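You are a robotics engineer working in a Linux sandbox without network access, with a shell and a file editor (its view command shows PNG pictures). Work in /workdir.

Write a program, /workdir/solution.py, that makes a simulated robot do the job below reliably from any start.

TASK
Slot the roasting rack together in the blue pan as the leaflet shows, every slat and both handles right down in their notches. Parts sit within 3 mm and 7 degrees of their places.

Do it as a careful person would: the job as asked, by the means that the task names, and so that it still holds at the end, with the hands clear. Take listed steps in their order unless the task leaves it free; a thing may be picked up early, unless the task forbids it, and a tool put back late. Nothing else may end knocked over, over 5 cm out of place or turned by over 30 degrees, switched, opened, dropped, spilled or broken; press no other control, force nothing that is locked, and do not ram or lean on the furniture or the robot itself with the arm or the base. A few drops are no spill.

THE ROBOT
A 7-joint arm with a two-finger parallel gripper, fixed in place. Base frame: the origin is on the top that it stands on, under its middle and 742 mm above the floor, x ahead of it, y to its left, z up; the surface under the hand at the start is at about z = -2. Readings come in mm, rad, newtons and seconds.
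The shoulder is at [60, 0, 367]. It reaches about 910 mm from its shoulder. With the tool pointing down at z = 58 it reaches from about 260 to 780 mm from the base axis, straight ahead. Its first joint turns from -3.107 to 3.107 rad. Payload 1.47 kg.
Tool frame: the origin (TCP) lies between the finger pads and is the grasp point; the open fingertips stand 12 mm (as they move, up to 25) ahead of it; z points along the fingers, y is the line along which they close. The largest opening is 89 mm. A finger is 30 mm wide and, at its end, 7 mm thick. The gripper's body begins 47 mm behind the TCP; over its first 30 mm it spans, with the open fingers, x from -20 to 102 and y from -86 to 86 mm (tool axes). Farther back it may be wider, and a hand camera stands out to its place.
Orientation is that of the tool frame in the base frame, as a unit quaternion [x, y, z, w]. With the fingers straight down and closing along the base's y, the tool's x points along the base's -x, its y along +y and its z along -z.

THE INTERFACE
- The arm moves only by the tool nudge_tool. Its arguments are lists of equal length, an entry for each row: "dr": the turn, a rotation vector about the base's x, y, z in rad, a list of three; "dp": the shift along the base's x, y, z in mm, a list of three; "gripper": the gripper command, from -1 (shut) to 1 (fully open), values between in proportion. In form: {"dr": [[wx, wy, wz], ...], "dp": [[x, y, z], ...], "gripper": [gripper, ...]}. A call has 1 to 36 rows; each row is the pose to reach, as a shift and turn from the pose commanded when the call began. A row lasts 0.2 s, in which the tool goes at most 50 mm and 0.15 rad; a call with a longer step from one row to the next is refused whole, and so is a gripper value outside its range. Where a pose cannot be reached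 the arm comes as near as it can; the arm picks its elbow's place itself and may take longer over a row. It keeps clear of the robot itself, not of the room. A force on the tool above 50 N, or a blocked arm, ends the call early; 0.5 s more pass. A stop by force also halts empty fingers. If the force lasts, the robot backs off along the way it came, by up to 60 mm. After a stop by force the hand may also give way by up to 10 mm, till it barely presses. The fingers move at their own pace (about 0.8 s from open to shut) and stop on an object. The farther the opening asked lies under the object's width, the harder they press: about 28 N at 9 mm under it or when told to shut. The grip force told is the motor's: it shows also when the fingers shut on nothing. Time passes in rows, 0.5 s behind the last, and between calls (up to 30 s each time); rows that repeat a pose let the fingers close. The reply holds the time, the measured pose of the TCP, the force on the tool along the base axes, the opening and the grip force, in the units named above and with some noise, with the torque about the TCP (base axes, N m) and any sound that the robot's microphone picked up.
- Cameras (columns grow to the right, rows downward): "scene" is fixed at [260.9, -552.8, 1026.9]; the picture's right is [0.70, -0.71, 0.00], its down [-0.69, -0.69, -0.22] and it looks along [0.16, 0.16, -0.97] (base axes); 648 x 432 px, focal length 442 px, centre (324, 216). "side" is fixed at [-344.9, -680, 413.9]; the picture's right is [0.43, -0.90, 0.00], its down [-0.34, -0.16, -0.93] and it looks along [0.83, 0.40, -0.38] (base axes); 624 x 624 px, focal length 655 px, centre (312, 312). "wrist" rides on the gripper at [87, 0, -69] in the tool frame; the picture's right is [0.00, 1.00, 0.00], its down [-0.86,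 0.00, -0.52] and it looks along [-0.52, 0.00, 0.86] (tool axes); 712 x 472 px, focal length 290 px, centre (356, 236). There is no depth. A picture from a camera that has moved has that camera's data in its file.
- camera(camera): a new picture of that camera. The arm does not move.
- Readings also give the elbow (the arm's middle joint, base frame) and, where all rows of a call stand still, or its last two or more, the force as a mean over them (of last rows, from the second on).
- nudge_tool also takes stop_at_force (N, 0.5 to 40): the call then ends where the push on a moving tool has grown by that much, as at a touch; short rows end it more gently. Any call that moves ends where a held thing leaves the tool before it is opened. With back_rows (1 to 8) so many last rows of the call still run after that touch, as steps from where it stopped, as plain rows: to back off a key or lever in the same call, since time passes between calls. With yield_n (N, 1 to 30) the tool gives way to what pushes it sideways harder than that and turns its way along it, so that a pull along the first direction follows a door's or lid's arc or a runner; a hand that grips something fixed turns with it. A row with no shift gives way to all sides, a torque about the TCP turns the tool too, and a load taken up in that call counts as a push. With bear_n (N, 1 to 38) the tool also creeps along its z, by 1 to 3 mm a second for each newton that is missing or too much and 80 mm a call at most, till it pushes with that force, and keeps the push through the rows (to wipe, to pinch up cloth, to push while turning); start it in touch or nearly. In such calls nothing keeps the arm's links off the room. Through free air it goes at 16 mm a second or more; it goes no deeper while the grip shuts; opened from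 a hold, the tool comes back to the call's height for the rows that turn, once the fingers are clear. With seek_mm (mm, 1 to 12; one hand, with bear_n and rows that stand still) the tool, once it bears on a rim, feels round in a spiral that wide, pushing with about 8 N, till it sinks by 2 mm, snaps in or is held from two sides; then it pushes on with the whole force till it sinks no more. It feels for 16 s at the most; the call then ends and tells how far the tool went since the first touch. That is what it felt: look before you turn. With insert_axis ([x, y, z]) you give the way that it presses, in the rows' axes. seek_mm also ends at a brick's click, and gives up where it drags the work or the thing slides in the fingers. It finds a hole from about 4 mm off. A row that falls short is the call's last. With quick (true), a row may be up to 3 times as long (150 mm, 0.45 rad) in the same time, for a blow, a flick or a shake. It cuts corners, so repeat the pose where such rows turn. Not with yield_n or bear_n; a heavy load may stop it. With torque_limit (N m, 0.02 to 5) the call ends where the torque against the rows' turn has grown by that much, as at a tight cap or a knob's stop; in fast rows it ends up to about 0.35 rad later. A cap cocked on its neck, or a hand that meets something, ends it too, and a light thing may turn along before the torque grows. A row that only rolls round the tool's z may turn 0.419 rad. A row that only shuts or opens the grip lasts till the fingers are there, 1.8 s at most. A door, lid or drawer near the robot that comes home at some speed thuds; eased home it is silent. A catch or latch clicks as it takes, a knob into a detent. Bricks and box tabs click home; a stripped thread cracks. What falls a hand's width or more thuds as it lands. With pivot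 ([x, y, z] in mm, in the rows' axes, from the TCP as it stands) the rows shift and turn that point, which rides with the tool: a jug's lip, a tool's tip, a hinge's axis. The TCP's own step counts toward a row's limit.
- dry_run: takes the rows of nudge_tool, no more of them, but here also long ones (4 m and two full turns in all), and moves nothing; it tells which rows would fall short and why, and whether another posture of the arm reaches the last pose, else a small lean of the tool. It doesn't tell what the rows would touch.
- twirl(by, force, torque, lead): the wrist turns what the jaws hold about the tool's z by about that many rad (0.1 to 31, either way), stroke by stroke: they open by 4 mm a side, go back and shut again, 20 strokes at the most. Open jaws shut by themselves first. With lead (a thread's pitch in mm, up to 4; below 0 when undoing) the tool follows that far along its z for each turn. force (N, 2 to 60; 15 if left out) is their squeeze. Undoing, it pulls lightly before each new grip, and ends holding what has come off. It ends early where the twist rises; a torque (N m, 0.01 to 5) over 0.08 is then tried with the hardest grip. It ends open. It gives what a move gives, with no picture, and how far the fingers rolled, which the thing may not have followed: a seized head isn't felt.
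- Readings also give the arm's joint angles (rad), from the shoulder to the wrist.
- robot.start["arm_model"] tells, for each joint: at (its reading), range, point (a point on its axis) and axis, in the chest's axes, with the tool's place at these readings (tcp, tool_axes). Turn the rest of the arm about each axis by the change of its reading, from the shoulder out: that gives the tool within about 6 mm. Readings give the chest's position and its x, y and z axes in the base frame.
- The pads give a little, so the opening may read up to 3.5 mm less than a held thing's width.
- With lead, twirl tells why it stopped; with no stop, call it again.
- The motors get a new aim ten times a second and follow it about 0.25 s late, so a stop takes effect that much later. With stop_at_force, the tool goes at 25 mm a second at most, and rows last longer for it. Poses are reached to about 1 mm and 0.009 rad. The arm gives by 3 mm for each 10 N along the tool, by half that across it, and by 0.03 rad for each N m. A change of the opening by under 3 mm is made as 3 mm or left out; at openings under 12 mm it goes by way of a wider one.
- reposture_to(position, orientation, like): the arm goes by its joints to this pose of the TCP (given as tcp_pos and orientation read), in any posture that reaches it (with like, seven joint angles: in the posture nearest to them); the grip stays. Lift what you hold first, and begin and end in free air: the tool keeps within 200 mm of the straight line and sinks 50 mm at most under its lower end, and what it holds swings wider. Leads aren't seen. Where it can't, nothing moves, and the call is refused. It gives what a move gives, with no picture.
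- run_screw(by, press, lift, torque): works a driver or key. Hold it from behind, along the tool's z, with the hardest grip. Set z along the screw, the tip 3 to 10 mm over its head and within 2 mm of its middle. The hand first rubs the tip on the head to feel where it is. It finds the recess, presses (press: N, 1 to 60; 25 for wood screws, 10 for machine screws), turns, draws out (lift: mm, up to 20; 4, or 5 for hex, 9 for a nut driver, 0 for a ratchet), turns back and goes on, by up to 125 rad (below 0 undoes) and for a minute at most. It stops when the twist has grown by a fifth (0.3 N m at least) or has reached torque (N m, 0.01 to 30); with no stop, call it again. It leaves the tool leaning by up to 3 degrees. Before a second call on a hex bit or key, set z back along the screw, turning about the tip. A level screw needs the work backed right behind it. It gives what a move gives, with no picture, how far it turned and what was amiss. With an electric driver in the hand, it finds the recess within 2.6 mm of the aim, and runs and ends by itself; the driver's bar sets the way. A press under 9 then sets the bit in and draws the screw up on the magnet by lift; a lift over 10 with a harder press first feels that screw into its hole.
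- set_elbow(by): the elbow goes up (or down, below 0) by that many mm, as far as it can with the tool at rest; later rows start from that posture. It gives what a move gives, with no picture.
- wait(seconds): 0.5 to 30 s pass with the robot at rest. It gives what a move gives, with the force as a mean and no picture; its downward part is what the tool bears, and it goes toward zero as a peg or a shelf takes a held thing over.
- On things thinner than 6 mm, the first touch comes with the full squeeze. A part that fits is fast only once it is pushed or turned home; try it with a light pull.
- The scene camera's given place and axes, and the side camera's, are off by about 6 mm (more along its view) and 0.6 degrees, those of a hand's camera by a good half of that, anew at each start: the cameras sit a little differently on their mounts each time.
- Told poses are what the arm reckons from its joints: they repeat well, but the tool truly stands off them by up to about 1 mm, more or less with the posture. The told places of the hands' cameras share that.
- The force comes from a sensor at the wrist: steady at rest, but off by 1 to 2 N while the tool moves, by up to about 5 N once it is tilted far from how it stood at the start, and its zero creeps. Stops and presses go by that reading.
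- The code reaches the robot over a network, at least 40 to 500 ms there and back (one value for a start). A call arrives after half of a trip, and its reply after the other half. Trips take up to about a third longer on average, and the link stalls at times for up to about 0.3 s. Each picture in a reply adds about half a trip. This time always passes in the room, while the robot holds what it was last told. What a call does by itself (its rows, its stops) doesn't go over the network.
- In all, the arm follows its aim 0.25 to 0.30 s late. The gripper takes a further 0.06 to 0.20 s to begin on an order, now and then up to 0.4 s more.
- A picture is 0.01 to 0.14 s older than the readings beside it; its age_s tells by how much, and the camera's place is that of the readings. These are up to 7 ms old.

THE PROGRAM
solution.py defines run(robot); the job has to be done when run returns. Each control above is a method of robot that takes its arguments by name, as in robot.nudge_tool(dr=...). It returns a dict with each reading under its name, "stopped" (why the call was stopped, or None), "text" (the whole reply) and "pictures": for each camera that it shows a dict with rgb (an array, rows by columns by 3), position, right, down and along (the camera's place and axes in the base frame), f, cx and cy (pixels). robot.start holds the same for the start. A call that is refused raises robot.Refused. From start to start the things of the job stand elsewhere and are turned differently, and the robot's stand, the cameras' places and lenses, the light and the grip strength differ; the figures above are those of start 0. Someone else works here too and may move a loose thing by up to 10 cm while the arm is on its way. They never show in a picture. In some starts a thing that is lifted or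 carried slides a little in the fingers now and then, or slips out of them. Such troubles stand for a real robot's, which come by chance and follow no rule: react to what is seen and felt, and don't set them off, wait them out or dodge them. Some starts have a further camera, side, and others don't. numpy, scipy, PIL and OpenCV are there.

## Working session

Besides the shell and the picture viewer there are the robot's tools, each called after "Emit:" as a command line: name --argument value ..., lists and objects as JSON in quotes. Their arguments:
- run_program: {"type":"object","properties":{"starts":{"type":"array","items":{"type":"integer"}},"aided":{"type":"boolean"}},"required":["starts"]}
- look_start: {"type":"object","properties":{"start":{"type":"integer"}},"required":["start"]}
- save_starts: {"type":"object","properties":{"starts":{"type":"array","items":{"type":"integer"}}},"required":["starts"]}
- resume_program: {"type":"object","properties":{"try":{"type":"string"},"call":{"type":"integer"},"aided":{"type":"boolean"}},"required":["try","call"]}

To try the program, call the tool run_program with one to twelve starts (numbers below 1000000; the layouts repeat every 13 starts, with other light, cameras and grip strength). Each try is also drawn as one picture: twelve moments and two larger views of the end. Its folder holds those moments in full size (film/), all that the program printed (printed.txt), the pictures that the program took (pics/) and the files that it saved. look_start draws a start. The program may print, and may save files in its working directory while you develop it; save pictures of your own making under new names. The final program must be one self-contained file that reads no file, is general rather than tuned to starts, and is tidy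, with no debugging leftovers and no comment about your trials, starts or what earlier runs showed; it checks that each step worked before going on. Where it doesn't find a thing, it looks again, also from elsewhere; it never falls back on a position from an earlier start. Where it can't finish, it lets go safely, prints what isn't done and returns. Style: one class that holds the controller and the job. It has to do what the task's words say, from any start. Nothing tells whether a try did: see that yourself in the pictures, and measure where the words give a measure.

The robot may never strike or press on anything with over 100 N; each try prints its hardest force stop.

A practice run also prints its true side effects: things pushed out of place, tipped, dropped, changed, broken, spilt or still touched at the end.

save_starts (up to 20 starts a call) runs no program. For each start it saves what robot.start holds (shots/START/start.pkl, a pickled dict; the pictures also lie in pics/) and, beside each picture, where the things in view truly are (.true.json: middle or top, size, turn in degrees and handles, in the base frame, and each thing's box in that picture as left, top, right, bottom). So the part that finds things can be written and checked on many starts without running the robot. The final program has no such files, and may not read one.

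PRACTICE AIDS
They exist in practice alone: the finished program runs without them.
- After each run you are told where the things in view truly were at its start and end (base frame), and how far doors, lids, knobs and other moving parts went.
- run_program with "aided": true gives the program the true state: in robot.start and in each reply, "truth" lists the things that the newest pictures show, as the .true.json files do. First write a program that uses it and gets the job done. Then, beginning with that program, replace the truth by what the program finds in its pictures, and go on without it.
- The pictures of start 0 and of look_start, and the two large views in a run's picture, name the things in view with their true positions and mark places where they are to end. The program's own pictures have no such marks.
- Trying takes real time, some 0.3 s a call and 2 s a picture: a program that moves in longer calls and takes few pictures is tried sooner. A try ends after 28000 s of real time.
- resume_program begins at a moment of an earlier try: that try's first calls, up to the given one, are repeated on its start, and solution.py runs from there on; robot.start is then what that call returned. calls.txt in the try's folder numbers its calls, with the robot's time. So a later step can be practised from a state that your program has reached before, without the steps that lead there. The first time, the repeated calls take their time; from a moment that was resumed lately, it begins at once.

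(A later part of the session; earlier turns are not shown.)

```bash
cd /workdir && sed -n 420,850p sol.py
```

```text
            yellow=0.6 * np.log(green / blue) - np.log(red / green))
        if view.on_hand:
            rot = view.axes @ self.camera_axes.T
            view.tool = view.place - rot @ self.camera_place, rot
            hidden = self.hand_mask(view)
            for cue in (view.rgb, view.warm, view.light, view.yellow):
                cue[hidden] = np.nan
        return view

    def hand_mask(self, view):
        point, rot = view.tool
        inner = self.reading["opening"] / 2
        finger = ((-1, 27), (10, 27), (20, -16), (20, -22), (-1, -16))
        link = ((3, -15), (20, -20), (45, -35), (58, -52), (3, -52))
        solids = [[(x, side * (inner + y), z) for x in (-16, 18) for y, z in section]
                  for section in (finger, link) for side in (-1, 1)]
        solids.append([(x, y, z) for x, z in ((22, -45), (40, -75)) for y in (-90, 90)])
        return self.cover(view, [point + np.array(solid) @ rot.T for solid in solids])

    def camera_pose(self, view, mount=None):
        if not view.on_hand:
            return view.place, view.axes
        mount = self.mount if mount is None else mount
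        return view.place + view.axes @ mount[:3], view.axes @ turn(mount[3:])

    def camera_ahead(self):
        """How far along the tool's x axis the hand camera sits."""
        return self.camera_place[0] + self.camera_axes[0] @ self.mount[:3]

    def project(self, view, points, mount=None):
        place, axes = self.camera_pose(view, mount)
        seen = (points - place) @ axes
        return seen[..., :2] / np.maximum(seen[..., 2:], 1.0) * view.focal + view.centre

    def sample(self, view, cue, points):
        """A cue at a 2-D array of points in space; NaN where the picture doesn't show them."""
        pixels = np.clip(self.project(view, points), -9, 9999).astype(np.float32)
        return cv2.remap(getattr(view, cue), pixels, None, cv2.INTER_LINEAR,
                         borderMode=cv2.BORDER_CONSTANT, borderValue=(np.nan,) * 3)

    def pattern(self, thing, slack):
        """What a thing looks like: (cue, contrast, a, b), the cue being higher at a than at b."""
        if thing is self.pan:
            points, normals = outline(thing.half, 8, corner=25)
            return [("warm", 0.3, p + n * reach + UP * 26, p - n * reach + UP * 26)
                    for p, n in zip(points, normals) for reach in (8, 18)]
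        points, normals = outline(thing.half, 7, corner=10)
        pairs = [("yellow", 0.07, p - n * reach + UP * 10, p + n * reach + UP * 10)
                 for p, n in zip(points, normals) for reach in (slack + 1, slack + 6)]
        for slot in thing.slots:
            foot = np.array([0.0, slot.y, BOARD_TOP])
            for side in (-1, 1):
                if slot.kind is PLATE:
                    pairs += [("light", 0.6, foot + [side * 120, 0, 0], foot + [side * x, 0, 26])
                              for x in (15, 35, 55, 75, 90, 98)]
                elif slot.kind:
                    stations = (-106, -80, 80, 106) + ((-30, 30) if slot.kind is SLAT else ())
                    pairs += [("warm", 0.15, foot + [x, side * 10, BAR_HEIGHT],
                               foot + [x, 0, BAR_HEIGHT]) for x in stations]
                if slot.kind is HANDLE:
                    red = foot + UP * RED_HEIGHT
                    pairs += [("yellow", 0.4, red + [x, side * 16, 0], red + [x, side * 3, 0])
                              for x in np.linspace(-32, 32, 9)]
                    pairs += [("yellow", 0.4, red + [side * 48, y, 0], red + [side * 32, y, 0])
                              for y in (-3, 0, 3)]
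        return pairs

    def match(self, thing, views, centre, span, yaws, cell):
        """The pose near centre at which the views show most of the thing's pattern, and the
        share of the pattern that agrees there."""
        pairs = self.pattern(thing, cell)
        steps, border = int(span / cell), int(215 / cell)
        size = 2 * steps + 1
        axis = np.arange(-steps - border, steps + border + 1) * cell
        ends = np.array([pair[2:] for pair in pairs])
        scores = np.zeros((len(yaws), size, size), np.float32)
        for view in views:
            planes = {(cue, z): self.sample(view, cue, grid(centre[0] + axis, centre[1] + axis,
                                                            self.table + z))
                      for cue, z in {(p[0], end[2]) for p in pairs for end in p[2:]}}
            for score, yaw in zip(scores, yaws):
                cells = np.round(placed((0, 0, yaw), ends)[..., :2] / cell).astype(int) + border
                for (cue, contrast, a, b), ((ax, ay), (bx, by)) in zip(pairs, cells):
                    vote = (planes[cue, a[2]][ax:ax + size, ay:ay + size]
                            - planes[cue, b[2]][bx:bx + size, by:by + size]) / contrast
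                    score += np.clip(cv2.patchNaNs(vote, 0), -1, 1)
        k, i, j = np.unravel_index(np.argmax(ndimage.gaussian_filter(scores, 0.7)), scores.shape)
        pose = np.array([centre[0] + (i - steps) * cell, centre[1] + (j - steps) * cell, yaws[k]])
        shown = sum(np.isfinite(self.sample(view, "warm", self.world(pose, ends))).all(1).sum()
                    for view in views)
        return pose, scores[k, i, j] / max(shown, 0.4 * len(pairs))

    def find(self, thing, views, centre, span, yaws):
        """A wide search and a fine one; the thing's pose is updated if it is really there."""
        pose, _ = self.match(thing, views, centre, span, yaws, 8.0 if thing is self.pan else 4.0)
        pose, share = self.match(thing, views, pose, 9, pose[2] + np.arange(-6, 7) * 0.01, 1.0)
        self.note('find', thing.name, pose, share)  # DEV
        if share > 0.55:
            thing.pose = pose
        return share > 0.55

    def find_again(self, thing, *views):
        return self.find(thing, views, thing.pose, 130, thing.pose[2] + np.arange(-12, 13) * 0.05)

    def vantage(self, thing, aside, height):
        """A pose with the camera just inside one edge of a thing, looking back over it."""
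        quarters = range(0, 4, 1 if thing is self.pan else 2)
        quarter = max(quarters,
                      key=lambda q: np.cos(thing.pose[2] + q * np.pi / 2 - bearing(thing.pose)))
        yaw = thing.pose[2] + quarter * np.pi / 2
        point = self.world([*thing.pose[:2], yaw],
                           [thing.half[quarter % 2] - 12 - self.camera_ahead(), aside, height])
        return within(point, EASY_REACH[0], farthest(point[2])), upright(yaw)

    def inspect(self, thing, first_height=CARRY_HEIGHT):
        """Looks at a thing from above, and from other places if it isn't found at once."""
        for aside, height in ((0, first_height), (0, SURVEY_HEIGHT), (90, 300.0), (-90, 300.0)):
            self.travel(*self.vantage(thing, aside, height))
            view = self.look()
            if self.find_again(thing, view) and (thing is not self.pan or self.fit_rim([view])):
                return view
        raise Unfinished("the %s is not to be found" % thing.name)

    def rim_edges(self, view, reach):
        """Where the rim meets what lies behind it: rim points, pixels, normals in the picture."""
        local, normals = outline(RIM_HALF, 30, corner=28)
        local += UP * RIM_HEIGHT
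        eye = relative(self.pan.pose, self.camera_pose(view)[0])
        offsets = np.arange(-reach - 3, reach + 3.1, 0.25)
        lines = self.world(self.pan.pose, local[:, None] + offsets[:, None] * normals[:, None])
        colours = self.sample(view, "rgb", lines)
        warmth = colours[..., 0] - colours[..., 2]
        rises = ndimage.gaussian_filter1d(warmth, 3, axis=1, order=1, mode="nearest")
        found = []
        for point, normal, profile, rise in zip(local, normals, warmth, rises):
            if (eye - point) @ normal > -2 or np.isfinite(rise).mean() < 0.8:
                continue
            at = peak(np.nan_to_num(rise))
            if not 8 < at < len(offsets) - 9 or not profile[int(at) + 8] - profile[int(at) - 8] > 15:
                continue
            edge = point + normal * (offsets[0] + 0.25 * at)
            ends = self.project(view, self.world(self.pan.pose, [edge, edge + np.cross(UP, normal)]))
            run = (ends[1] - ends[0]) / np.linalg.norm(ends[1] - ends[0])
            found.append([*point, *ends[0], run[1], -run[0]])
        return np.reshape(found, (-1, 7))

    def fit_rim(self, views, reaches=(14, 5, 2), calibrate=False, touched=None):
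        """Fits the pan's pose to its rim. With calibrate, the hand camera's mount and the
        table's height are fitted too; touched is that height as the fingers felt it."""
        before = self.pan.pose, self.table, self.mount
        state = np.array([*self.pan.pose, self.table, *self.mount])
        prior = np.array([*self.pan.pose, self.table if touched is None else touched, *[0] * 6])
        spread = np.array([30, 30, 0.3, 1.0, 20, 20, 20, 0.04, 0.04, 0.04])
        if calibrate:
            spread[3] = 40 if touched is None else 0.05
        free = 10 if calibrate else 4

        def misses(values):
            full = np.concatenate([values, state[free:]])
            rows = [((self.project(view, placed(full, e[:, :3]) + UP * full[3], full[4:])
                      - e[:, 3:5]) * e[:, 5:]).sum(1) for view, e in zip(views, edges)]
            return np.concatenate(rows + [((full - prior) / spread)[:free]])

        for reach in reaches:
            edges = [self.rim_edges(view, reach) for view in views]
            fit = least_squares(misses, state[:free], loss="cauchy", f_scale=0.15 * reach,
                                x_scale=spread[:free])
            state[:free] = fit.x
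            self.pan.pose = state[:3].copy()
            if calibrate:
                self.table, self.mount = state[3], state[4:].copy()
        agreeing = np.vstack(edges)[np.abs(fit.fun[:-free]) < 0.7]
        counts = [np.isclose(np.abs(agreeing[:, axis]), RIM_HALF[axis]).sum() for axis in (0, 1)]
        self.note('rim', state[:free], counts, len(fit.fun) - free, np.median(np.abs(fit.fun)))  # DEV
        if min(counts) < 4 + 4 * len(views) or len(agreeing) < 0.6 * (len(fit.fun) - free):
            self.pan.pose, self.table, self.mount = before
            return False
        return True

    def trace(self, view, kind, pose, foot):
        """Finds an upright part near that pose by its steel edge against the wood. Tells how
        much farther its end is, how far it is to the left and how much it is turned."""
        xs = np.arange(-kind.half + 8, kind.half + 40, 0.5)
        xs = xs[np.abs(xs) > (72 if kind is HANDLE else 0)]
        ys = np.arange(-13, 13.1, 0.25)
        tops = foot + np.interp(np.abs(xs), (0, kind.half), kind.top)
        warmth = self.sample(view, "warm", self.world(pose, grid(xs, ys, tops)))
        wood = np.nanpercentile(warmth, 70)
        steel = np.clip(1.6 * (wood - warmth) / max(wood, 0.15) - 0.3, 0, 1)
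        band = ndimage.uniform_filter1d(np.nan_to_num(steel), 13, axis=1)
        shifts, slopes = np.arange(-6, 6.01, 0.1), np.arange(-25, 26) * 0.001
        across = (shifts[:, None, None] + slopes[:, None] * xs - ys[0]) * 4
        along = np.broadcast_to(np.arange(len(xs)), across.shape)
        votes = ndimage.map_coordinates(ndimage.gaussian_filter1d(band, 2, axis=1),
                                        [along, across], order=1)
        i, j = np.unravel_index(np.argmax(votes.mean(2) - 20 * slopes ** 2), votes.shape[:2])
        line, left, right = (ndimage.map_coordinates(band, [along[i, j], across[i, j] + aside], order=1)
                             for aside in (0, 20, -20))
        near = (xs > 72) & (xs < kind.half - 20)
        level = np.median(line[near])
        end = xs[np.argmax(np.cumsum((line - 0.45 * level) * (xs > 72)))] + 0.25
        self.note('trace', end - kind.half, shifts[i], np.degrees(slopes[j]), level, np.median(left[near]), np.median(right[near]))  # DEV
        if level < 0.3 + np.median(np.maximum(left, right)[near]):
            return None
        return np.array([end - kind.half, shifts[i], slopes[j]])

    def red_offset(self, view, pose, foot):
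        """How far a handle's red grip is to the left of that pose. None if no red shows."""
        ys = np.arange(-20, 20.1, 0.25)
        points = self.world(pose, grid(np.arange(-10.0, 32.0, 2.0), ys, foot + RED_HEIGHT))
        redness = np.nan_to_num(self.sample(view, "rgb", points) @ [1.0, -2.15, 0.6], nan=-255)
        red = redness > np.mean(np.percentile(redness, (40, 85), axis=1), axis=0)[:, None]
        surely = (red & (self.sample(view, "yellow", points) < -0.45)).sum(1) * 0.25 > 7
        rows = red[surely & (np.abs(red.sum(1) * 0.25 - HANDLE.thick) < 3)]
        if len(rows) < 5:
            return None
        return np.median(rows @ ys / rows.sum(1))

    def free_table(self):
        """A function that tells how far points are from whatever isn't open table."""
        cell = 4.0
        axis = np.arange(-1150, 1151, cell)
        points = grid(axis, axis, self.table)
        free = np.zeros(points.shape[:2], bool)
        for view in self.surveys:
            warmth = np.nan_to_num(self.sample(view, "warm", points))
            free |= warmth > max(0.12, 0.6 * np.nanpercentile(view.warm, 90))
        for thing in self.things:
            free |= (np.abs(relative(thing.pose, points)[..., :2]) < np.add(thing.half, 14)).all(2)
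        free = ndimage.binary_closing(ndimage.binary_opening(free), iterations=5)
        x, y = points[..., 0], points[..., 1]
        free &= ~((x > STAND[0]) & (x < STAND[1]) & (y > STAND[2]) & (y < STAND[3]))
        room = (ndimage.distance_transform_edt(free) - ndimage.distance_transform_edt(~free)) * cell
        room = ndimage.gaussian_filter(room, 1.0)
        return lambda spots: ndimage.map_coordinates(
            room, (np.moveaxis(spots[..., :2], -1, 0) - axis[0]) / cell, order=1, mode="nearest")

    # ---------------------------------------------------------------- getting to know the table

    def survey(self):
        """Finds the pan and the boards, the table's height and the hand camera's mount."""
        self.jaws = 0.0
        self.move(np.array([*self.aim[:2], max(self.aim[2], SURVEY_HEIGHT)]), dwell=4)
        self.discover([self.pan], SHOULDER, 850, [self.look("scene"), self.look()])
        for _ in range(3):
            if self.calibrate():
                break
        else:
            raise Unfinished("the pan's rim cannot be made out")
        self.surveys.append(self.look("scene"))
        self.discover(self.things[1:], self.pan.pose, 480, self.surveys[1:3], self.surveys[-1:])
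        self.surveys += [self.inspect(board, 280.0) for board in self.things[1:]]
        self.room = self.free_table()

    def discover(self, things, centre, span, *view_sets):
        """Searches the given views, and then new ones from all round, for unlocated things."""
        def more_views():
            yield from view_sets
            for angle in sorted((-1.5, -0.9, -0.3, 0.3, 0.9, 1.5),
                                key=lambda a: abs(a - bearing(self.aim) + 0.4)):
                point = SHOULDER * [1, 1, 0] + heading(angle) * 520 + UP * (SURVEY_HEIGHT + 30)
                self.travel(point, upright(angle))
                yield [self.look("scene")]
                yield [self.look()]

        for views in more_views():
            for thing in things:
                if thing.pose is None:
                    full_turn = 2 * np.pi if thing is self.plate_board else np.pi
                    self.find(thing, views, centre, span, np.arange(0, full_turn, 0.06))
            missing = [thing.name for thing in things if thing.pose is None]
            if not missing:
                return
        raise Unfinished("not found: " + ", ".join(missing))

    def calibrate(self):
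        """Sees the pan from three sides and touches its floor. False if that doesn't agree."""
        yaw = bearing(self.pan.pose)
        point = within([*self.pan.pose[:2], SURVEY_HEIGHT], 300.0, 660.0)
        twist = lean_and_twist(self.aim, self.aim_rot)[1]
        self.travel(point, upright(yaw - 0.7 * twist))
        self.unwind(point, upright(yaw))
        views = [self.look()]
        if not self.find_again(self.pan, views[0]):
            self.pan.pose = None
            self.discover([self.pan], SHOULDER, 850, views)
            return False
        for side in (yaw + np.pi / 2, yaw - np.pi / 2):
            point = self.world([*self.pan.pose[:2], side], [70, 0, CARRY_HEIGHT])
            self.travel(within(point, *EASY_REACH), upright(side))
            views.append(self.look())
        self.surveys = views
        if not self.fit_rim(views, (22, 12, 5, 2), calibrate=True):
            return False
        floor = within(self.world(self.pan.pose, [0, 0, PAN_FLOOR + FINGERTIP]), *EASY_REACH)
        self.travel(floor + UP * 75, self.aim_rot)
        self.move(floor + UP * 16, step=5, stop_at_force=8)
        touched = self.table + self.lower_to(floor[2] - 20, 4) - 20
        self.move(floor + UP * 100)
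        self.note('touched', touched, self.table)  # DEV
        return (abs(touched - self.table) < 18
                and self.fit_rim(views, (4, 2), calibrate=True, touched=touched))

    # ---------------------------------------------------------------- sliding things into reach

    def work_points(self, thing):
        """Where the hand still has to go on a thing, in the thing's frame."""
        if thing is self.pan:
            points = [seat.at for seat in self.seats if not seat.done]
        else:
            points = [(0, slot.y, 0) for slot in thing.slots if slot.kind]
        return np.reshape(points, (-1, 3))

    def out_of_reach(self, thing, shifts=(0.0, 0.0)):
        """By how much the work on a thing lies outside easy reach after each of the shifts."""
        points = placed(thing.pose, self.work_points(thing))[:, :2]
        spread = radius(np.asarray(shifts)[..., None, :] + points)
        return np.maximum(EASY_REACH[0] - spread, spread - EASY_REACH[1]).max(-1, initial=0)

    def shift_costs(self, thing, shifts):
        """How bad each shift is: long, not into reach, or close to something on its way."""
        rim = placed(thing.pose, outline(thing.half, 21)[0])[:, :2]
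        wanted = np.minimum(self.room(rim), 20)
        crowding = np.max([(wanted - self.room(rim + share * shifts[:, None])).max(1)
                           for share in np.linspace(0, 1, 7)], axis=0)
        return (0.1 * np.linalg.norm(shifts, axis=1) + 0.1 * crowding ** 2
                + 0.1 * self.out_of_reach(thing, shifts) ** 2)

    def plan_shifts(self):
        """Short shifts over open table that bring all work into easy reach, one for each thing."""
        steps = np.arange(-270, 271, 5.0)
        pan_shifts = grid(steps[::2], steps[::2], 0.0)[..., :2].reshape(-1, 1, 2)
        total, choices = self.shift_costs(self.pan, pan_shifts[:, 0]), [pan_shifts[:, 0]]
        for board in self.things[1:]:
            local = np.vstack([np.outer(steps, [slant, 1, 0])
                               for slant in np.linspace(-MAX_SLANT, MAX_SLANT, 7)])
            shifts = placed((0, 0, board.pose[2]), local)[:, :2]
            ends = shifts - pan_shifts
            gaps = [np.minimum.reduce([gap_between(board, self.pan, first + share * (ends - first))
                                       for share in (0, 0.5, 1)])
                    for first in (shifts, -pan_shifts)]
            crowding = np.maximum(0, min(16, gap_between(board, self.pan, 0)) - np.maximum(*gaps))
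            costs = self.shift_costs(board, shifts) + 0.2 * crowding ** 2 + 0.4 * abs(local[:, 0])
            total += costs.min(1)
            choices.append(shifts[costs.argmin(1)])
        self.note('plan cost', total.min())  # DEV
        return [choice[total.argmin()] for choice in choices]

    def bring_into_reach(self):
        for _ in range(3):
            if max(self.out_of_reach(thing) for thing in self.things) < 12:
                return
            shifts = self.plan_shifts()
            self.note('plan', shifts)  # DEV
            self.rearrange([(thing, thing.pose + [*shift, 0])
                            for thing, shift in zip(self.things, shifts)], 7.0)

    def rearrange(self, goals, tolerance):
        """Slides things to their goals, always that one first which has the most room."""
        def room_at_goal(entry):
            thing, goal = entry
            return min(gap_between(thing, other, (goal - thing.pose)[:2])
                       for other in self.things if other is not thing)

        while goals:
            goals = sorted(goals, key=room_at_goal)
            thing, goal = goals.pop()
            if np.linalg.norm(self.way_to(thing, goal)[:2]) > tolerance:
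                self.inspect(thing)
            for _ in range(4):
                before, change = thing.pose, self.way_to(thing, goal)
                if np.linalg.norm(change[:2]) <= tolerance or not self.slide(thing, change):
                    break
                self.inspect(thing)
                thing.slid = thing.slid + thing.pose - before

    @staticmethod
    def way_to(thing, goal):
        """The change of pose toward a goal. A board that is held by one of its parts only goes
        across its slots, for the part would slide along them."""
        along, across, _ = relative(thing.pose, goal)
        if any(slot.kind for slot in thing.slots):
            along = np.clip(along, -MAX_SLANT * abs(across), MAX_SLANT * abs(across))
        return placed((0, 0, thing.pose[2]), [along, across, wrap(goal[2] - thing.pose[2])])

    def holds_on(self, thing):
        """Places to take a thing by: (point between the pads, its depth along the tool, the
        tool's yaw, thickness, opening, the tool's axis to lean about, reluctance)."""
        holds = []
        if thing is self.pan:
            slats_in = self.seats[2].done
            for side in (-1, 1):
                holds.append(([side * 143.5, 0, 20], FINGERTIP, np.pi / 2, 4.0, 22.0, None, 0))
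                if not slats_in:
                    holds.append(([0, side * 121.0, 20], FINGERTIP, 0.0, 4.0, 22.0, None, 0))
            if slats_in:
                holds.append(([0, 0, LOWEST_SEAT + 10], FINGERTIP, 0.0, 3.0, 14.0, None, 45))
            return holds
        for slot in thing.slots:
            if slot.kind is HANDLE:
                holds.append(([0, slot.y, BOARD_TOP + RED_HEIGHT], 10.0, 0.0, 14.0, 36.0, 0, 40))
            elif slot.kind:
                holds.append(([0, slot.y, BOARD_TOP + slot.kind.grip], 0.0, 0.0, 3.0,
                              slot.kind.jaws, None, 0))
        if not holds:
            holds = [([side * BLOCK_AT, slot.y, BOARD_TOP + 2], FINGERTIP, np.pi / 2, 14.0, 34.0,
                      1, 0) for slot in thing.slots for side in (-1, 1)]
        return holds

    def clear_of_rack(self, point, rot):
        """Whether the camera and the back of the hand keep off the rack in the pan."""
        bulges = np.array([(x, y, z) for x, z in ((102, -47), (60, -47), (-40, -77), (-75, -77))
                           for y in (-20, 20)])
        spots = relative(self.pan.pose, point + bulges @ rot.T - UP * self.table)
        return not (np.abs(spots) < [125, 115, 125]).all(1).any()

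    def plan_slide(self, thing, change):
        """The hold that gets most of a change of pose done, with the least leverage."""
        length = np.linalg.norm(change[:2])
        way = change * [1, 1, 0] / length
        poses = []
        for share in np.linspace(0, 1, int(length / 4) + 2):
            if any(gap_between(thing, other, share * change[:2])
                   < min(2, gap_between(thing, other, 0)) - 4
                   for other in self.things if other is not thing):
                break
            poses.append(thing.pose + share * change)
        plans = []
        for spot, depth, yaw, thick, jaws, hinge, reluctance in self.holds_on(thing):
            lever = placed((0, 0, thing.pose[2]), spot)
            effort = reluctance + abs(np.cross(way, lever)[2]) - 0.1 * way @ lever
```

```bash
cd /workdir && sed -n 850,1250p sol.py
```

```text
            effort = reluctance + abs(np.cross(way, lever)[2]) - 0.1 * way @ lever
            leans = [0.0] if hinge is None else np.arange(-7, 8) * 0.075
            for flip, lean in product((0, np.pi), leans):
                tilt = turn(np.eye(3)[hinge or 0] * lean)
                raised = np.add(spot, UP * 15 * abs(np.sin(lean)) * (hinge == 1))
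                path = []
                for pose in poses:
                    rot = upright(pose[2] + yaw + flip) @ tilt
                    point = self.world(pose, raised) - depth * rot[:, 2]
                    if not (reachable(point, rot) and (hinge != 1 or self.clear_of_rack(point, rot))):
                        break
                    path.append((point, rot))
                if len(path) > 1:
                    cost = (20 * (len(poses) - len(path)) + effort + 250 * abs(lean)
                            + 8 * abs(lean_and_twist(*path[0])[1]))
                    plans.append(SimpleNamespace(cost=cost, start=path[0], end=path[-1], jaws=jaws,
                                                 thick=thick, pose=poses[len(path) - 1]))
        return min(plans, key=lambda plan: plan.cost, default=None)

    def slide(self, thing, change):
        """Takes hold of a thing and slides it over the table. False if there is no way to."""
        plan = self.plan_slide(thing, change)
        if plan is None:
            return False
        point, rot = plan.start
        self.note('slide', thing.name, point, plan.end[0], lean_and_twist(point, rot), plan.thick)  # DEV
        self.jaws = plan.jaws
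        self.travel(point - 55 * rot[:, 2], rot)
        self.move(point - 30 * rot[:, 2], rot)
        if not self.move(point, step=5, stop_at_force=8):
            self.set_jaws(0.0)
            self.note('hold', self.reading['opening'], self.reading['ft_force'])  # DEV
            if self.grips(plan.thick):
                end, end_rot = plan.end
                beyond = 4 * (end - point) / np.linalg.norm(end - point)
                press = -3.0 * UP * any(slot.kind for slot in thing.slots)
                self.move(point + press)
                if not self.move(end + beyond + press, end_rot, step=5, stop_at_force=35):
                    thing.pose = plan.pose
                self.note('slid', self.reading['opening'], self.reading['ft_force'], self.reading['torque'], self.tool()[0] - end)  # DEV
                self.move(np.array([*self.tool()[0][:2], point[2]]) - beyond / 4)
                self.note('relaxed', self.reading['ft_force'], self.tool()[0] - end)  # DEV
            self.set_jaws(plan.jaws)
        self.move(self.aim - 55 * self.aim_rot[:, 2], step=20)
        return True

    # ---------------------------------------------------------------- handling the parts

    def grip_pose(self, kind, pose, foot):
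        """The tool's pose on an upright part whose lower edge is at that height."""
        return self.world(pose, self.off_grip + UP * (foot + kind.grip)), upright(pose[2])

    def facing(self, kind, pose, foot):
        """The part's pose, turned end for end if the arm can take it better that way."""
        def effort(choice):
            point, rot = self.grip_pose(kind, choice, foot)
            strain = max(0, radius(point) - EASY_REACH[1] - 15) / 5
            return 10 * (not reachable(point, rot)) + strain + abs(lean_and_twist(point, rot)[1])

        return min((pose, pose + [0, 0, np.pi]), key=effort)

    def slot_pose(self, board, slot, kind):
        middle = placed(board.pose, [0, slot.y, 0])
        return self.facing(kind, np.array([*middle[:2], board.pose[2]]), BOARD_TOP)

    def seat_pose(self, seat):
        middle = placed(self.pan.pose, seat.at)
        return self.facing(seat.kind, np.array([*middle[:2], self.pan.pose[2] + seat.yaw]),
                           seat.at[2])

    def sight_part(self, board, slot):
        """Hovers over a part on its board till the picture shows it right under the hand."""
        kind = slot.kind
        for _ in range(5):
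            self.bring_into_reach()
            expected = self.slot_pose(board, slot, kind)
            point, rot = self.grip_pose(kind, expected, BOARD_TOP)
            if not reachable(point, rot):
                raise Unfinished("a %s is out of reach" % kind.name)
            self.jaws = kind.jaws
            self.travel(point + UP * 65 + (kind.half + 5 - self.camera_ahead()) * rot[:, 0], rot)
            view = self.look()
            if not self.find_again(board, view):
                self.inspect(board)
                continue
            pose = self.slot_pose(board, slot, kind)
            if np.linalg.norm((pose - expected)[:2]) > 5 or abs(wrap(pose[2] - expected[2])) > 0.05:
                continue
            change = self.trace(view, kind, pose, BOARD_TOP)
            if change is None:
                self.inspect(board)
                continue
            pose = shifted(pose, change)
            if kind is HANDLE:
                lean = (self.red_offset(view, pose, BOARD_TOP) or 0.0) / (RED_HEIGHT - BAR_HEIGHT)
                self.note('lean', np.degrees(lean))  # DEV
                pose = shifted(pose, [0, -16 * lean, 0])
            return pose
        raise Unfinished("a %s cannot be made out on its board" % kind.name)

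    def take(self, kind, pose, foot):
        """Grips an upright part from just above it and lifts it. False if that misses."""
        point, rot = self.grip_pose(kind, pose, foot)
        self.jaws = kind.jaws
        self.move(point + UP * (kind.crown + FINGERTIP - kind.grip + 12), rot, step=20, dwell=1)
        if not self.move(point, step=5, stop_at_force=8):
            self.set_jaws(0.0)
            self.note('grip', self.reading['opening'], self.reading['ft_force'], self.tool()[0] - point)  # DEV
            if self.grips(kind.thick):
                self.held = kind
                self.move(point + UP * 25, step=6)
                self.move(self.grip_pose(kind, pose, self.headroom())[0], step=20)
                return True
            self.set_jaws(kind.jaws)
        self.move(point + UP * 65, step=20)
        return False

    def pick(self, kind):
        """Lifts that part of a kind out of its board which stands nearest to the pan."""
        board = self.slat_board if kind is SLAT else self.plate_board
        toward = np.sign(relative(board.pose, self.pan.pose)[1])
        slot = max((slot for slot in board.slots if slot.kind is kind),
                   key=lambda slot: toward * slot.y)
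        for _ in range(4):
            pose = self.sight_part(board, slot)
            slot.kind = None
            if self.take(kind, pose, BOARD_TOP):
                return
            slot.kind = kind
        raise Unfinished("a %s could not be picked up" % kind.name)

    def line_up(self, seat):
        """Carries the part over its seat, with a close look at the pan's rim on the way."""
        kind = seat.kind
        ahead = RIM_HALF[kind is PLATE] - 8 - self.camera_ahead()
        for _ in range(4):
            point, rot = self.grip_pose(kind, self.seat_pose(seat), seat.at[2] + 50)
            self.travel(point + ahead * rot[:, 0], rot, self.headroom() + kind.grip)
            if self.fit_rim([self.look()], (8, 4, 2)):
                self.move(*self.grip_pose(kind, self.seat_pose(seat), seat.at[2] + 45), step=25)
                return
            self.inspect(self.pan)
        raise Unfinished("a %s cannot be lined up with the pan" % kind.name)

    def headroom(self):
        """The height at which a carried part's lower edge clears everything."""
        handle_in = any(seat.done and seat.kind is HANDLE for seat in self.seats)
        return HEADROOM + 38 * handle_in

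    def wiggle(self, reach):
        """Rubs the held part to and fro under a light push, so that it drops into its joints."""
        middle, rot = np.array([*self.aim[:2], self.tool()[0][2] - 2.0]), self.aim_rot
        strokes = np.sin(np.arange(1, 9) * np.pi / 4)
        shifts = [np.zeros(3)] + [reach * stroke * rot @ heading(angle)
                                  for angle in np.radians([0, 90, 45, 135]) for stroke in strokes]
        self.follow([(middle + shift, rot) for shift in shifts])

    def work_in(self, seat):
        """Lowers the held part into its joints till it sinks no more. Tells how far the hand
        stays above its goal, which it also does when the part has sagged in the fingers."""
        height = self.table + seat.at[2] + seat.kind.grip
        tare = self.load()
        self.move(np.array([*self.aim[:2], height + seat.kind.entry + 4]), step=4, stop_at_force=4)
        gap = self.lower_to(height - 3, 6) - 3
        self.note('first gap', gap)  # DEV
        reaches = [3.0, 5.0]
        while gap > 2.0 and reaches:
            self.wiggle(reaches[0])
            before, gap = gap, self.lower_to(height - 3, 6) - 3
            self.note('!! wiggle', reaches[0], before, gap)  # DEV
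            if before - gap < 1.5:
                reaches = reaches[1:] if gap > 6 else []
        self.move(np.array([*self.aim[:2], self.tool()[0][2] - 1.0]))
        for _ in range(3):
            strain = self.load() - tare
            give = np.clip(0.3 * strain[:3] * [1, 1, 0], -1.0, 1.0)
            twist = np.clip(GIVE_TURN * strain[5], -0.008, 0.008)
            self.note('strain', strain[:3] @ self.aim_rot, strain[3:] @ self.aim_rot)  # DEV
            if np.linalg.norm(give) < 0.4 and abs(twist) < 0.003:
                break
            self.move(self.aim + give, turn(UP * twist) @ self.aim_rot)
        return gap

    def insert(self, seat):
        """Sets the held part into its seat and lets go. True if it is right down."""
        self.line_up(seat)
        self.work_in(seat)
        self.let_go(seat)
        return all([abs(self.press_home(seat, *probe)) < 2.0 for probe in seat.kind.probes])

    def over(self, seat, along=0.0, aside=0.0):
        """The tool's pose with the fingertips a little above the part in a seat."""
        pose = self.seat_pose(seat)
        height = seat.at[2] + seat.kind.crown + FINGERTIP + 14
        return self.world(pose, [along, aside, height]), upright(pose[2])

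    def let_go(self, seat):
        self.forget_hold()
        self.set_jaws(seat.kind.thick + 11)
        rise = seat.kind.crown + FINGERTIP - seat.kind.grip + 12
        self.move(np.array([*self.aim[:2], max(self.aim[2] + rise, self.over(seat)[0][2])]), step=12)

    def press_home(self, seat, along, height):
        """Presses on the part's upper edge with shut fingers, and tells how high it stands."""
        point, rot = self.over(seat, along, 3.5)
        point[2] = max(point[2], self.aim[2])
        self.jaws = 0.0
        self.move(point, rot, dwell=2)
        home = self.table + seat.at[2] + height + FINGERTIP
        gap = self.lower_to(home - 4, 10) - 4
        self.note('pressed' if abs(gap) < 2 else '!! pressed', gap)  # DEV
        self.move(point, step=12)
        return gap

    def straighten(self, seat):
        """Looks whether a seated handle leans in its notches, and pinches it upright if so."""
        for _ in range(4):
            self.jaws = HANDLE.jaws
            point, rot = self.over(seat, RIM_HALF[0] - 10 - self.camera_ahead())
            self.travel(within(point, NEAREST, farthest(point[2])), rot, height=0.0)
            view = self.look()
            if not self.fit_rim([view], (6, 2)):
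                view = self.inspect(self.pan)
            pose = self.seat_pose(seat)
            offset = self.red_offset(view, pose, seat.at[2])
            self.note('upright', offset)  # DEV
            if offset is not None and abs(offset) < 3.0:
                return
            self.note('!! pinch', offset)  # DEV
            red, rot = self.grip_pose(HANDLE, pose, seat.at[2])
            rots = [rot @ turn([lean, 0, 0]) for lean in sorted(np.arange(-8, 9) * 0.08, key=abs)]
            rot = next((rot for rot in rots if reachable(red - 45 * rot[:, 2], rot)), None)
            if rot is None:
                break
            self.travel(red - 45 * rot[:, 2], rot, height=170.0)
            if not self.move(red - 10 * rot[:, 2], step=5, stop_at_force=8):
                self.set_jaws(0.0)
                self.move(self.aim - UP)
                self.set_jaws(HANDLE.thick + 11)
            self.move(red - 45 * rot[:, 2], step=12)
        raise Unfinished("a handle does not stand upright")

    def fit_part(self, seat):
        """Brings a part into its seat, and fetches it again wherever else it ends up."""
        fetch = self.pick
        for _ in range(8):
            try:
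                fetch(seat.kind)
                seat.done = self.insert(seat)
            except Slipped:
                self.note('!! slipped', seat.kind.name, self.aim)  # DEV
                print("A %s slipped out of the fingers." % seat.kind.name)
            if seat.done:
                return
            fetch = self.retrieve
        raise Unfinished("a %s does not go into its place" % seat.kind.name)

    # ---------------------------------------------------------------- finding a fallen part

    def standing_parts(self):
        """The kind, pose and foot height of each part that stands on a board or in the pan."""
        parts = [(slot.kind, shifted(thing.pose, [0, slot.y, 0]), BOARD_TOP)
                 for thing in self.things for slot in thing.slots if slot.kind]
        return parts + [(seat.kind, shifted(self.pan.pose, [*seat.at[:2], seat.yaw]), seat.at[2])
                        for seat in self.seats if seat.done]

    def cover(self, view, solids, grow=0):
        """The pixels that convex solids cover in a view."""
        mask = np.zeros(view.warm.shape, np.uint8)
        for solid in solids:
            pixels = np.clip(self.project(view, solid), -9999, 9999)
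            cv2.fillConvexPoly(mask, cv2.convexHull(np.round(pixels).astype(np.int32)), 1)
        kernel = np.ones((2 * abs(grow) + 1,) * 2, np.uint8)
        return (cv2.dilate if grow > 0 else cv2.erode)(mask, kernel) > 0

    def mark_strange(self, view, kind):
        """Adds the cue "strange": 1 on steel or red that no standing part explains, -1 on bare
        wood and bare pan, and 0 where there is no telling."""
        corners = outline(RIM_HALF, 2, corner=12)[0]
        pan = [self.world(self.pan.pose, np.vstack([corners, corners + UP * RIM_HEIGHT]))]
        inside, outside = self.cover(view, pan, -4), ~self.cover(view, pan, 3)
        solids = []
        for other, pose, foot in self.standing_parts():
            depth = other.top[1] if other is PLATE else 2
            for side in (-1, 1):
                spots = [(0, other.top[0]), (side * (other.half + 12), other.top[1])]
                solids.append(self.world(pose, [(x, y, foot + max(0, z - drop)) for x, z in spots
                                                for y in (-3, 3) for drop in (0, depth)]))
            if other is HANDLE:
                solids.append(self.world(pose, [(x, y * width, foot + z) for x in (-54, 54)
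                                                for width, z in ((3, 22), (11, 52), (11, 66))
                                                for y in (-1, 1)]))
        known = self.cover(view, solids, 1)
        size = int(1.5 * view.focal * kind.top[1] / (view.place[2] - self.table - 40))
        disc = cv2.getStructuringElement(cv2.MORPH_ELLIPSE, (size, size))
        strange = np.zeros_like(view.warm)
        for region, tint in ((outside, view.warm), (inside, -view.warm)):
            ground = np.where(region & ~known, cv2.blur(np.nan_to_num(tint), (7, 7)), 0.3)
            ground = cv2.morphologyEx(ground.astype(np.float32), cv2.MORPH_CLOSE, disc)
            contrast = np.clip((0.45 * ground - tint) / 0.14, -1, 1)
            strange += region * np.nan_to_num(contrast) * np.clip((ground - 0.14) / 0.08, 0, 1)
        strange = np.fmax(strange, np.clip(-3 - view.yellow / 0.15, -1, 1))
        strange[known & (strange > 0)] = 0
        view.strange = strange

    @staticmethod
    def mark_edges(view):
        """Adds the cue "edges": strength times cosine and sine of twice the gradient's angle."""
        shades = cv2.GaussianBlur(np.log(view.rgb + 20), (0, 0), 0.9)
        down, right = np.nan_to_num(np.gradient(shades, axis=(0, 1)))
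        doubled = ((right + 1j * down) ** 2).sum(2)
        strength = np.sqrt(np.abs(doubled)) + 1e-6
        doubled /= strength * (cv2.GaussianBlur(strength, (0, 0), 2.5) + 0.04)
        view.edges = np.dstack([doubled.real, doubled.imag])

    def area_shown(self, view, patches, origins, rots):
        """For each of many poses, the area of a part that the view shows where it should be.
        Steel that mirrors the table looks like wood, and counts neither way."""
        points, normals, dull = patches
        rays = self.camera_pose(view)[0] - origins
        shown = np.maximum(0, np.einsum("ni,nij->nj", rays / rays[:, 2:], rots) @ normals.T)
        skyward = 2 * shown * (rots[:, 2] @ normals.T) / (normals ** 2).sum(1)
        cue = self.sample(view, "soft_strange", origins[:, None] + points @ rots.swapaxes(1, 2))
        return (shown * np.clip((skyward - 0.7) / 0.6, dull, 1) * np.nan_to_num(cue)).sum(1)

    def edges_shown(self, view, rim, origins, rots):
        """For each of many poses, how much of a part's outline the view shows as edges."""
        points, normals = rim
        rays = np.einsum("ni,nij->nj", self.camera_pose(view)[0] - origins, rots)[:, None] - points
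        rays /= np.linalg.norm(rays, axis=2, keepdims=True)
        facing = (rays * normals).sum(2)
        crease = np.clip(np.minimum(1.2 * facing, 8 * np.abs(rays[..., 1])), 0, 1) ** 2
        total = 0
        for side, weight in ((1.5, np.where(facing > 0, crease, 1)), (-1.5, facing > 0)):
            faces = origins + side * np.sign(rays[:, :1, 1]) * rots[:, :, 1]
            spots = faces[:, None] + points @ rots.swapaxes(1, 2)
            run = np.gradient(self.project(view, spots) @ [1, 1j], axis=1)
            cue = np.nan_to_num(self.sample(view, "soft_edges", spots)) @ [1, -1j]
            total -= (weight * (cue * (run / (np.abs(run) + 0.1)) ** 2).real).mean(1)
        return total

    def evidence(self, views, kind, origins, rots, scale):
        """How well all views agree with a part at each of many poses, judged at that scale."""
        step = 2.0 if scale < 0.5 else 4.0 if scale < 2.0 else 12.0
        patches, rim = skin(kind, max(step, 4.0)), contour(kind, step)
        totals = np.array([self.area_shown(view, patches, origins, rots) for view in views])
        if scale < 3.0:
            totals += [100 * kind.top[0] * self.edges_shown(view, rim, origins, rots)
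                       for view in views]
        lowest = origins[:, 2] + (rots[:, 2] @ rim[0].T).min(1) - self.table
        agreed = 300 * np.sinh(np.arcsinh(totals / 300).mean(0))
        return agreed - 50 * np.abs(lowest - np.clip(lowest, 0, 70))

    @staticmethod
    def soften(views, scale):
        for view in views:
            lenient = np.maximum(view.strange, -np.clip(1 - 0.25 * scale ** 2, 0.15, 1))
            view.soft_strange = cv2.GaussianBlur(lenient, (0, 0), 0.6 * scale)
            view.soft_edges = cv2.GaussianBlur(view.edges, (0, 0), 0.6 * scale)

    def improve(self, views, kind, origins, rots, scales):
        """Lets each pose climb toward more evidence, by random steps of falling size."""
        count, tries, dice = len(origins), 24, self.dice
        for scale in scales:
            self.soften(views, scale)
            for _ in range(4):
                steps = dice.normal(size=(tries, count, 6)) * (dice.random((tries, count, 6)) < 0.5)
                steps[0] = 0
                steps = steps.reshape(-1, 6) * scale * [2.5, 1, 1, 2 / kind.top[1], 0.012, 0.012]
                old = np.tile(rots, (tries, 1, 1))
                new = old @ turn(steps[:, 3:])
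                pivots = np.outer(dice.choice([0, 0.5, 1], len(old)), UP * kind.crown)
                moved = (np.tile(origins, (tries, 1)) + np.einsum("nij,nj->ni", old - new, pivots)
                         + np.einsum("nij,nj->ni", old, steps[:, :3]))
                scores = self.evidence(views, kind, moved, new, scale)
                best = scores.reshape(tries, count).argmax(0) * count + np.arange(count)
                origins, rots, scores = moved[best], new[best], scores[best]
        order = np.argsort(-scores)
        return origins[order], rots[order], scores[order]

    def locate(self, kind, views, near):
        """The pose in space of a part that lies about near that pose, or None."""
        for view in views:
            self.mark_strange(view, kind)
            self.mark_edges(view)
        self.soften(views, 8.0)
        origins, rots = [], []
        for roll in np.arange(12) * np.pi / 6:
            wide = self.dice.choice([0.4, 1.0, 2.0], (4000, 1))
            scatter = self.dice.normal(size=(2, 4000, 3))
            places = [*near[:2], self.table + 28] + scatter[0] * wide * [45, 45, 14]
            angles = [near[2], 0, roll] + scatter[1] * wide ** [2, 1, 0] * [0.2, 0.06, 0]
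            turns = Rotation.from_euler("ZYX", angles).as_matrix()
            places -= turns[:, :, 2] * kind.crown / 2
            best = np.argsort(-self.evidence(views, kind, places, turns, 8.0))[:3]
            origins.append(places[best])
            rots.append(turns[best])
        origins, rots, _ = self.improve(views, kind, np.vstack(origins), np.vstack(rots),
                                        (7, 5.5, 4, 3, 2.5))
        origins, rots, _ = self.improve(views, kind, origins[:14], rots[:14], (2.5, 2, 1.5))
        for kept, scales in ((3, np.geomspace(1.4, 0.15, 7)), (1, [0.15])):
```

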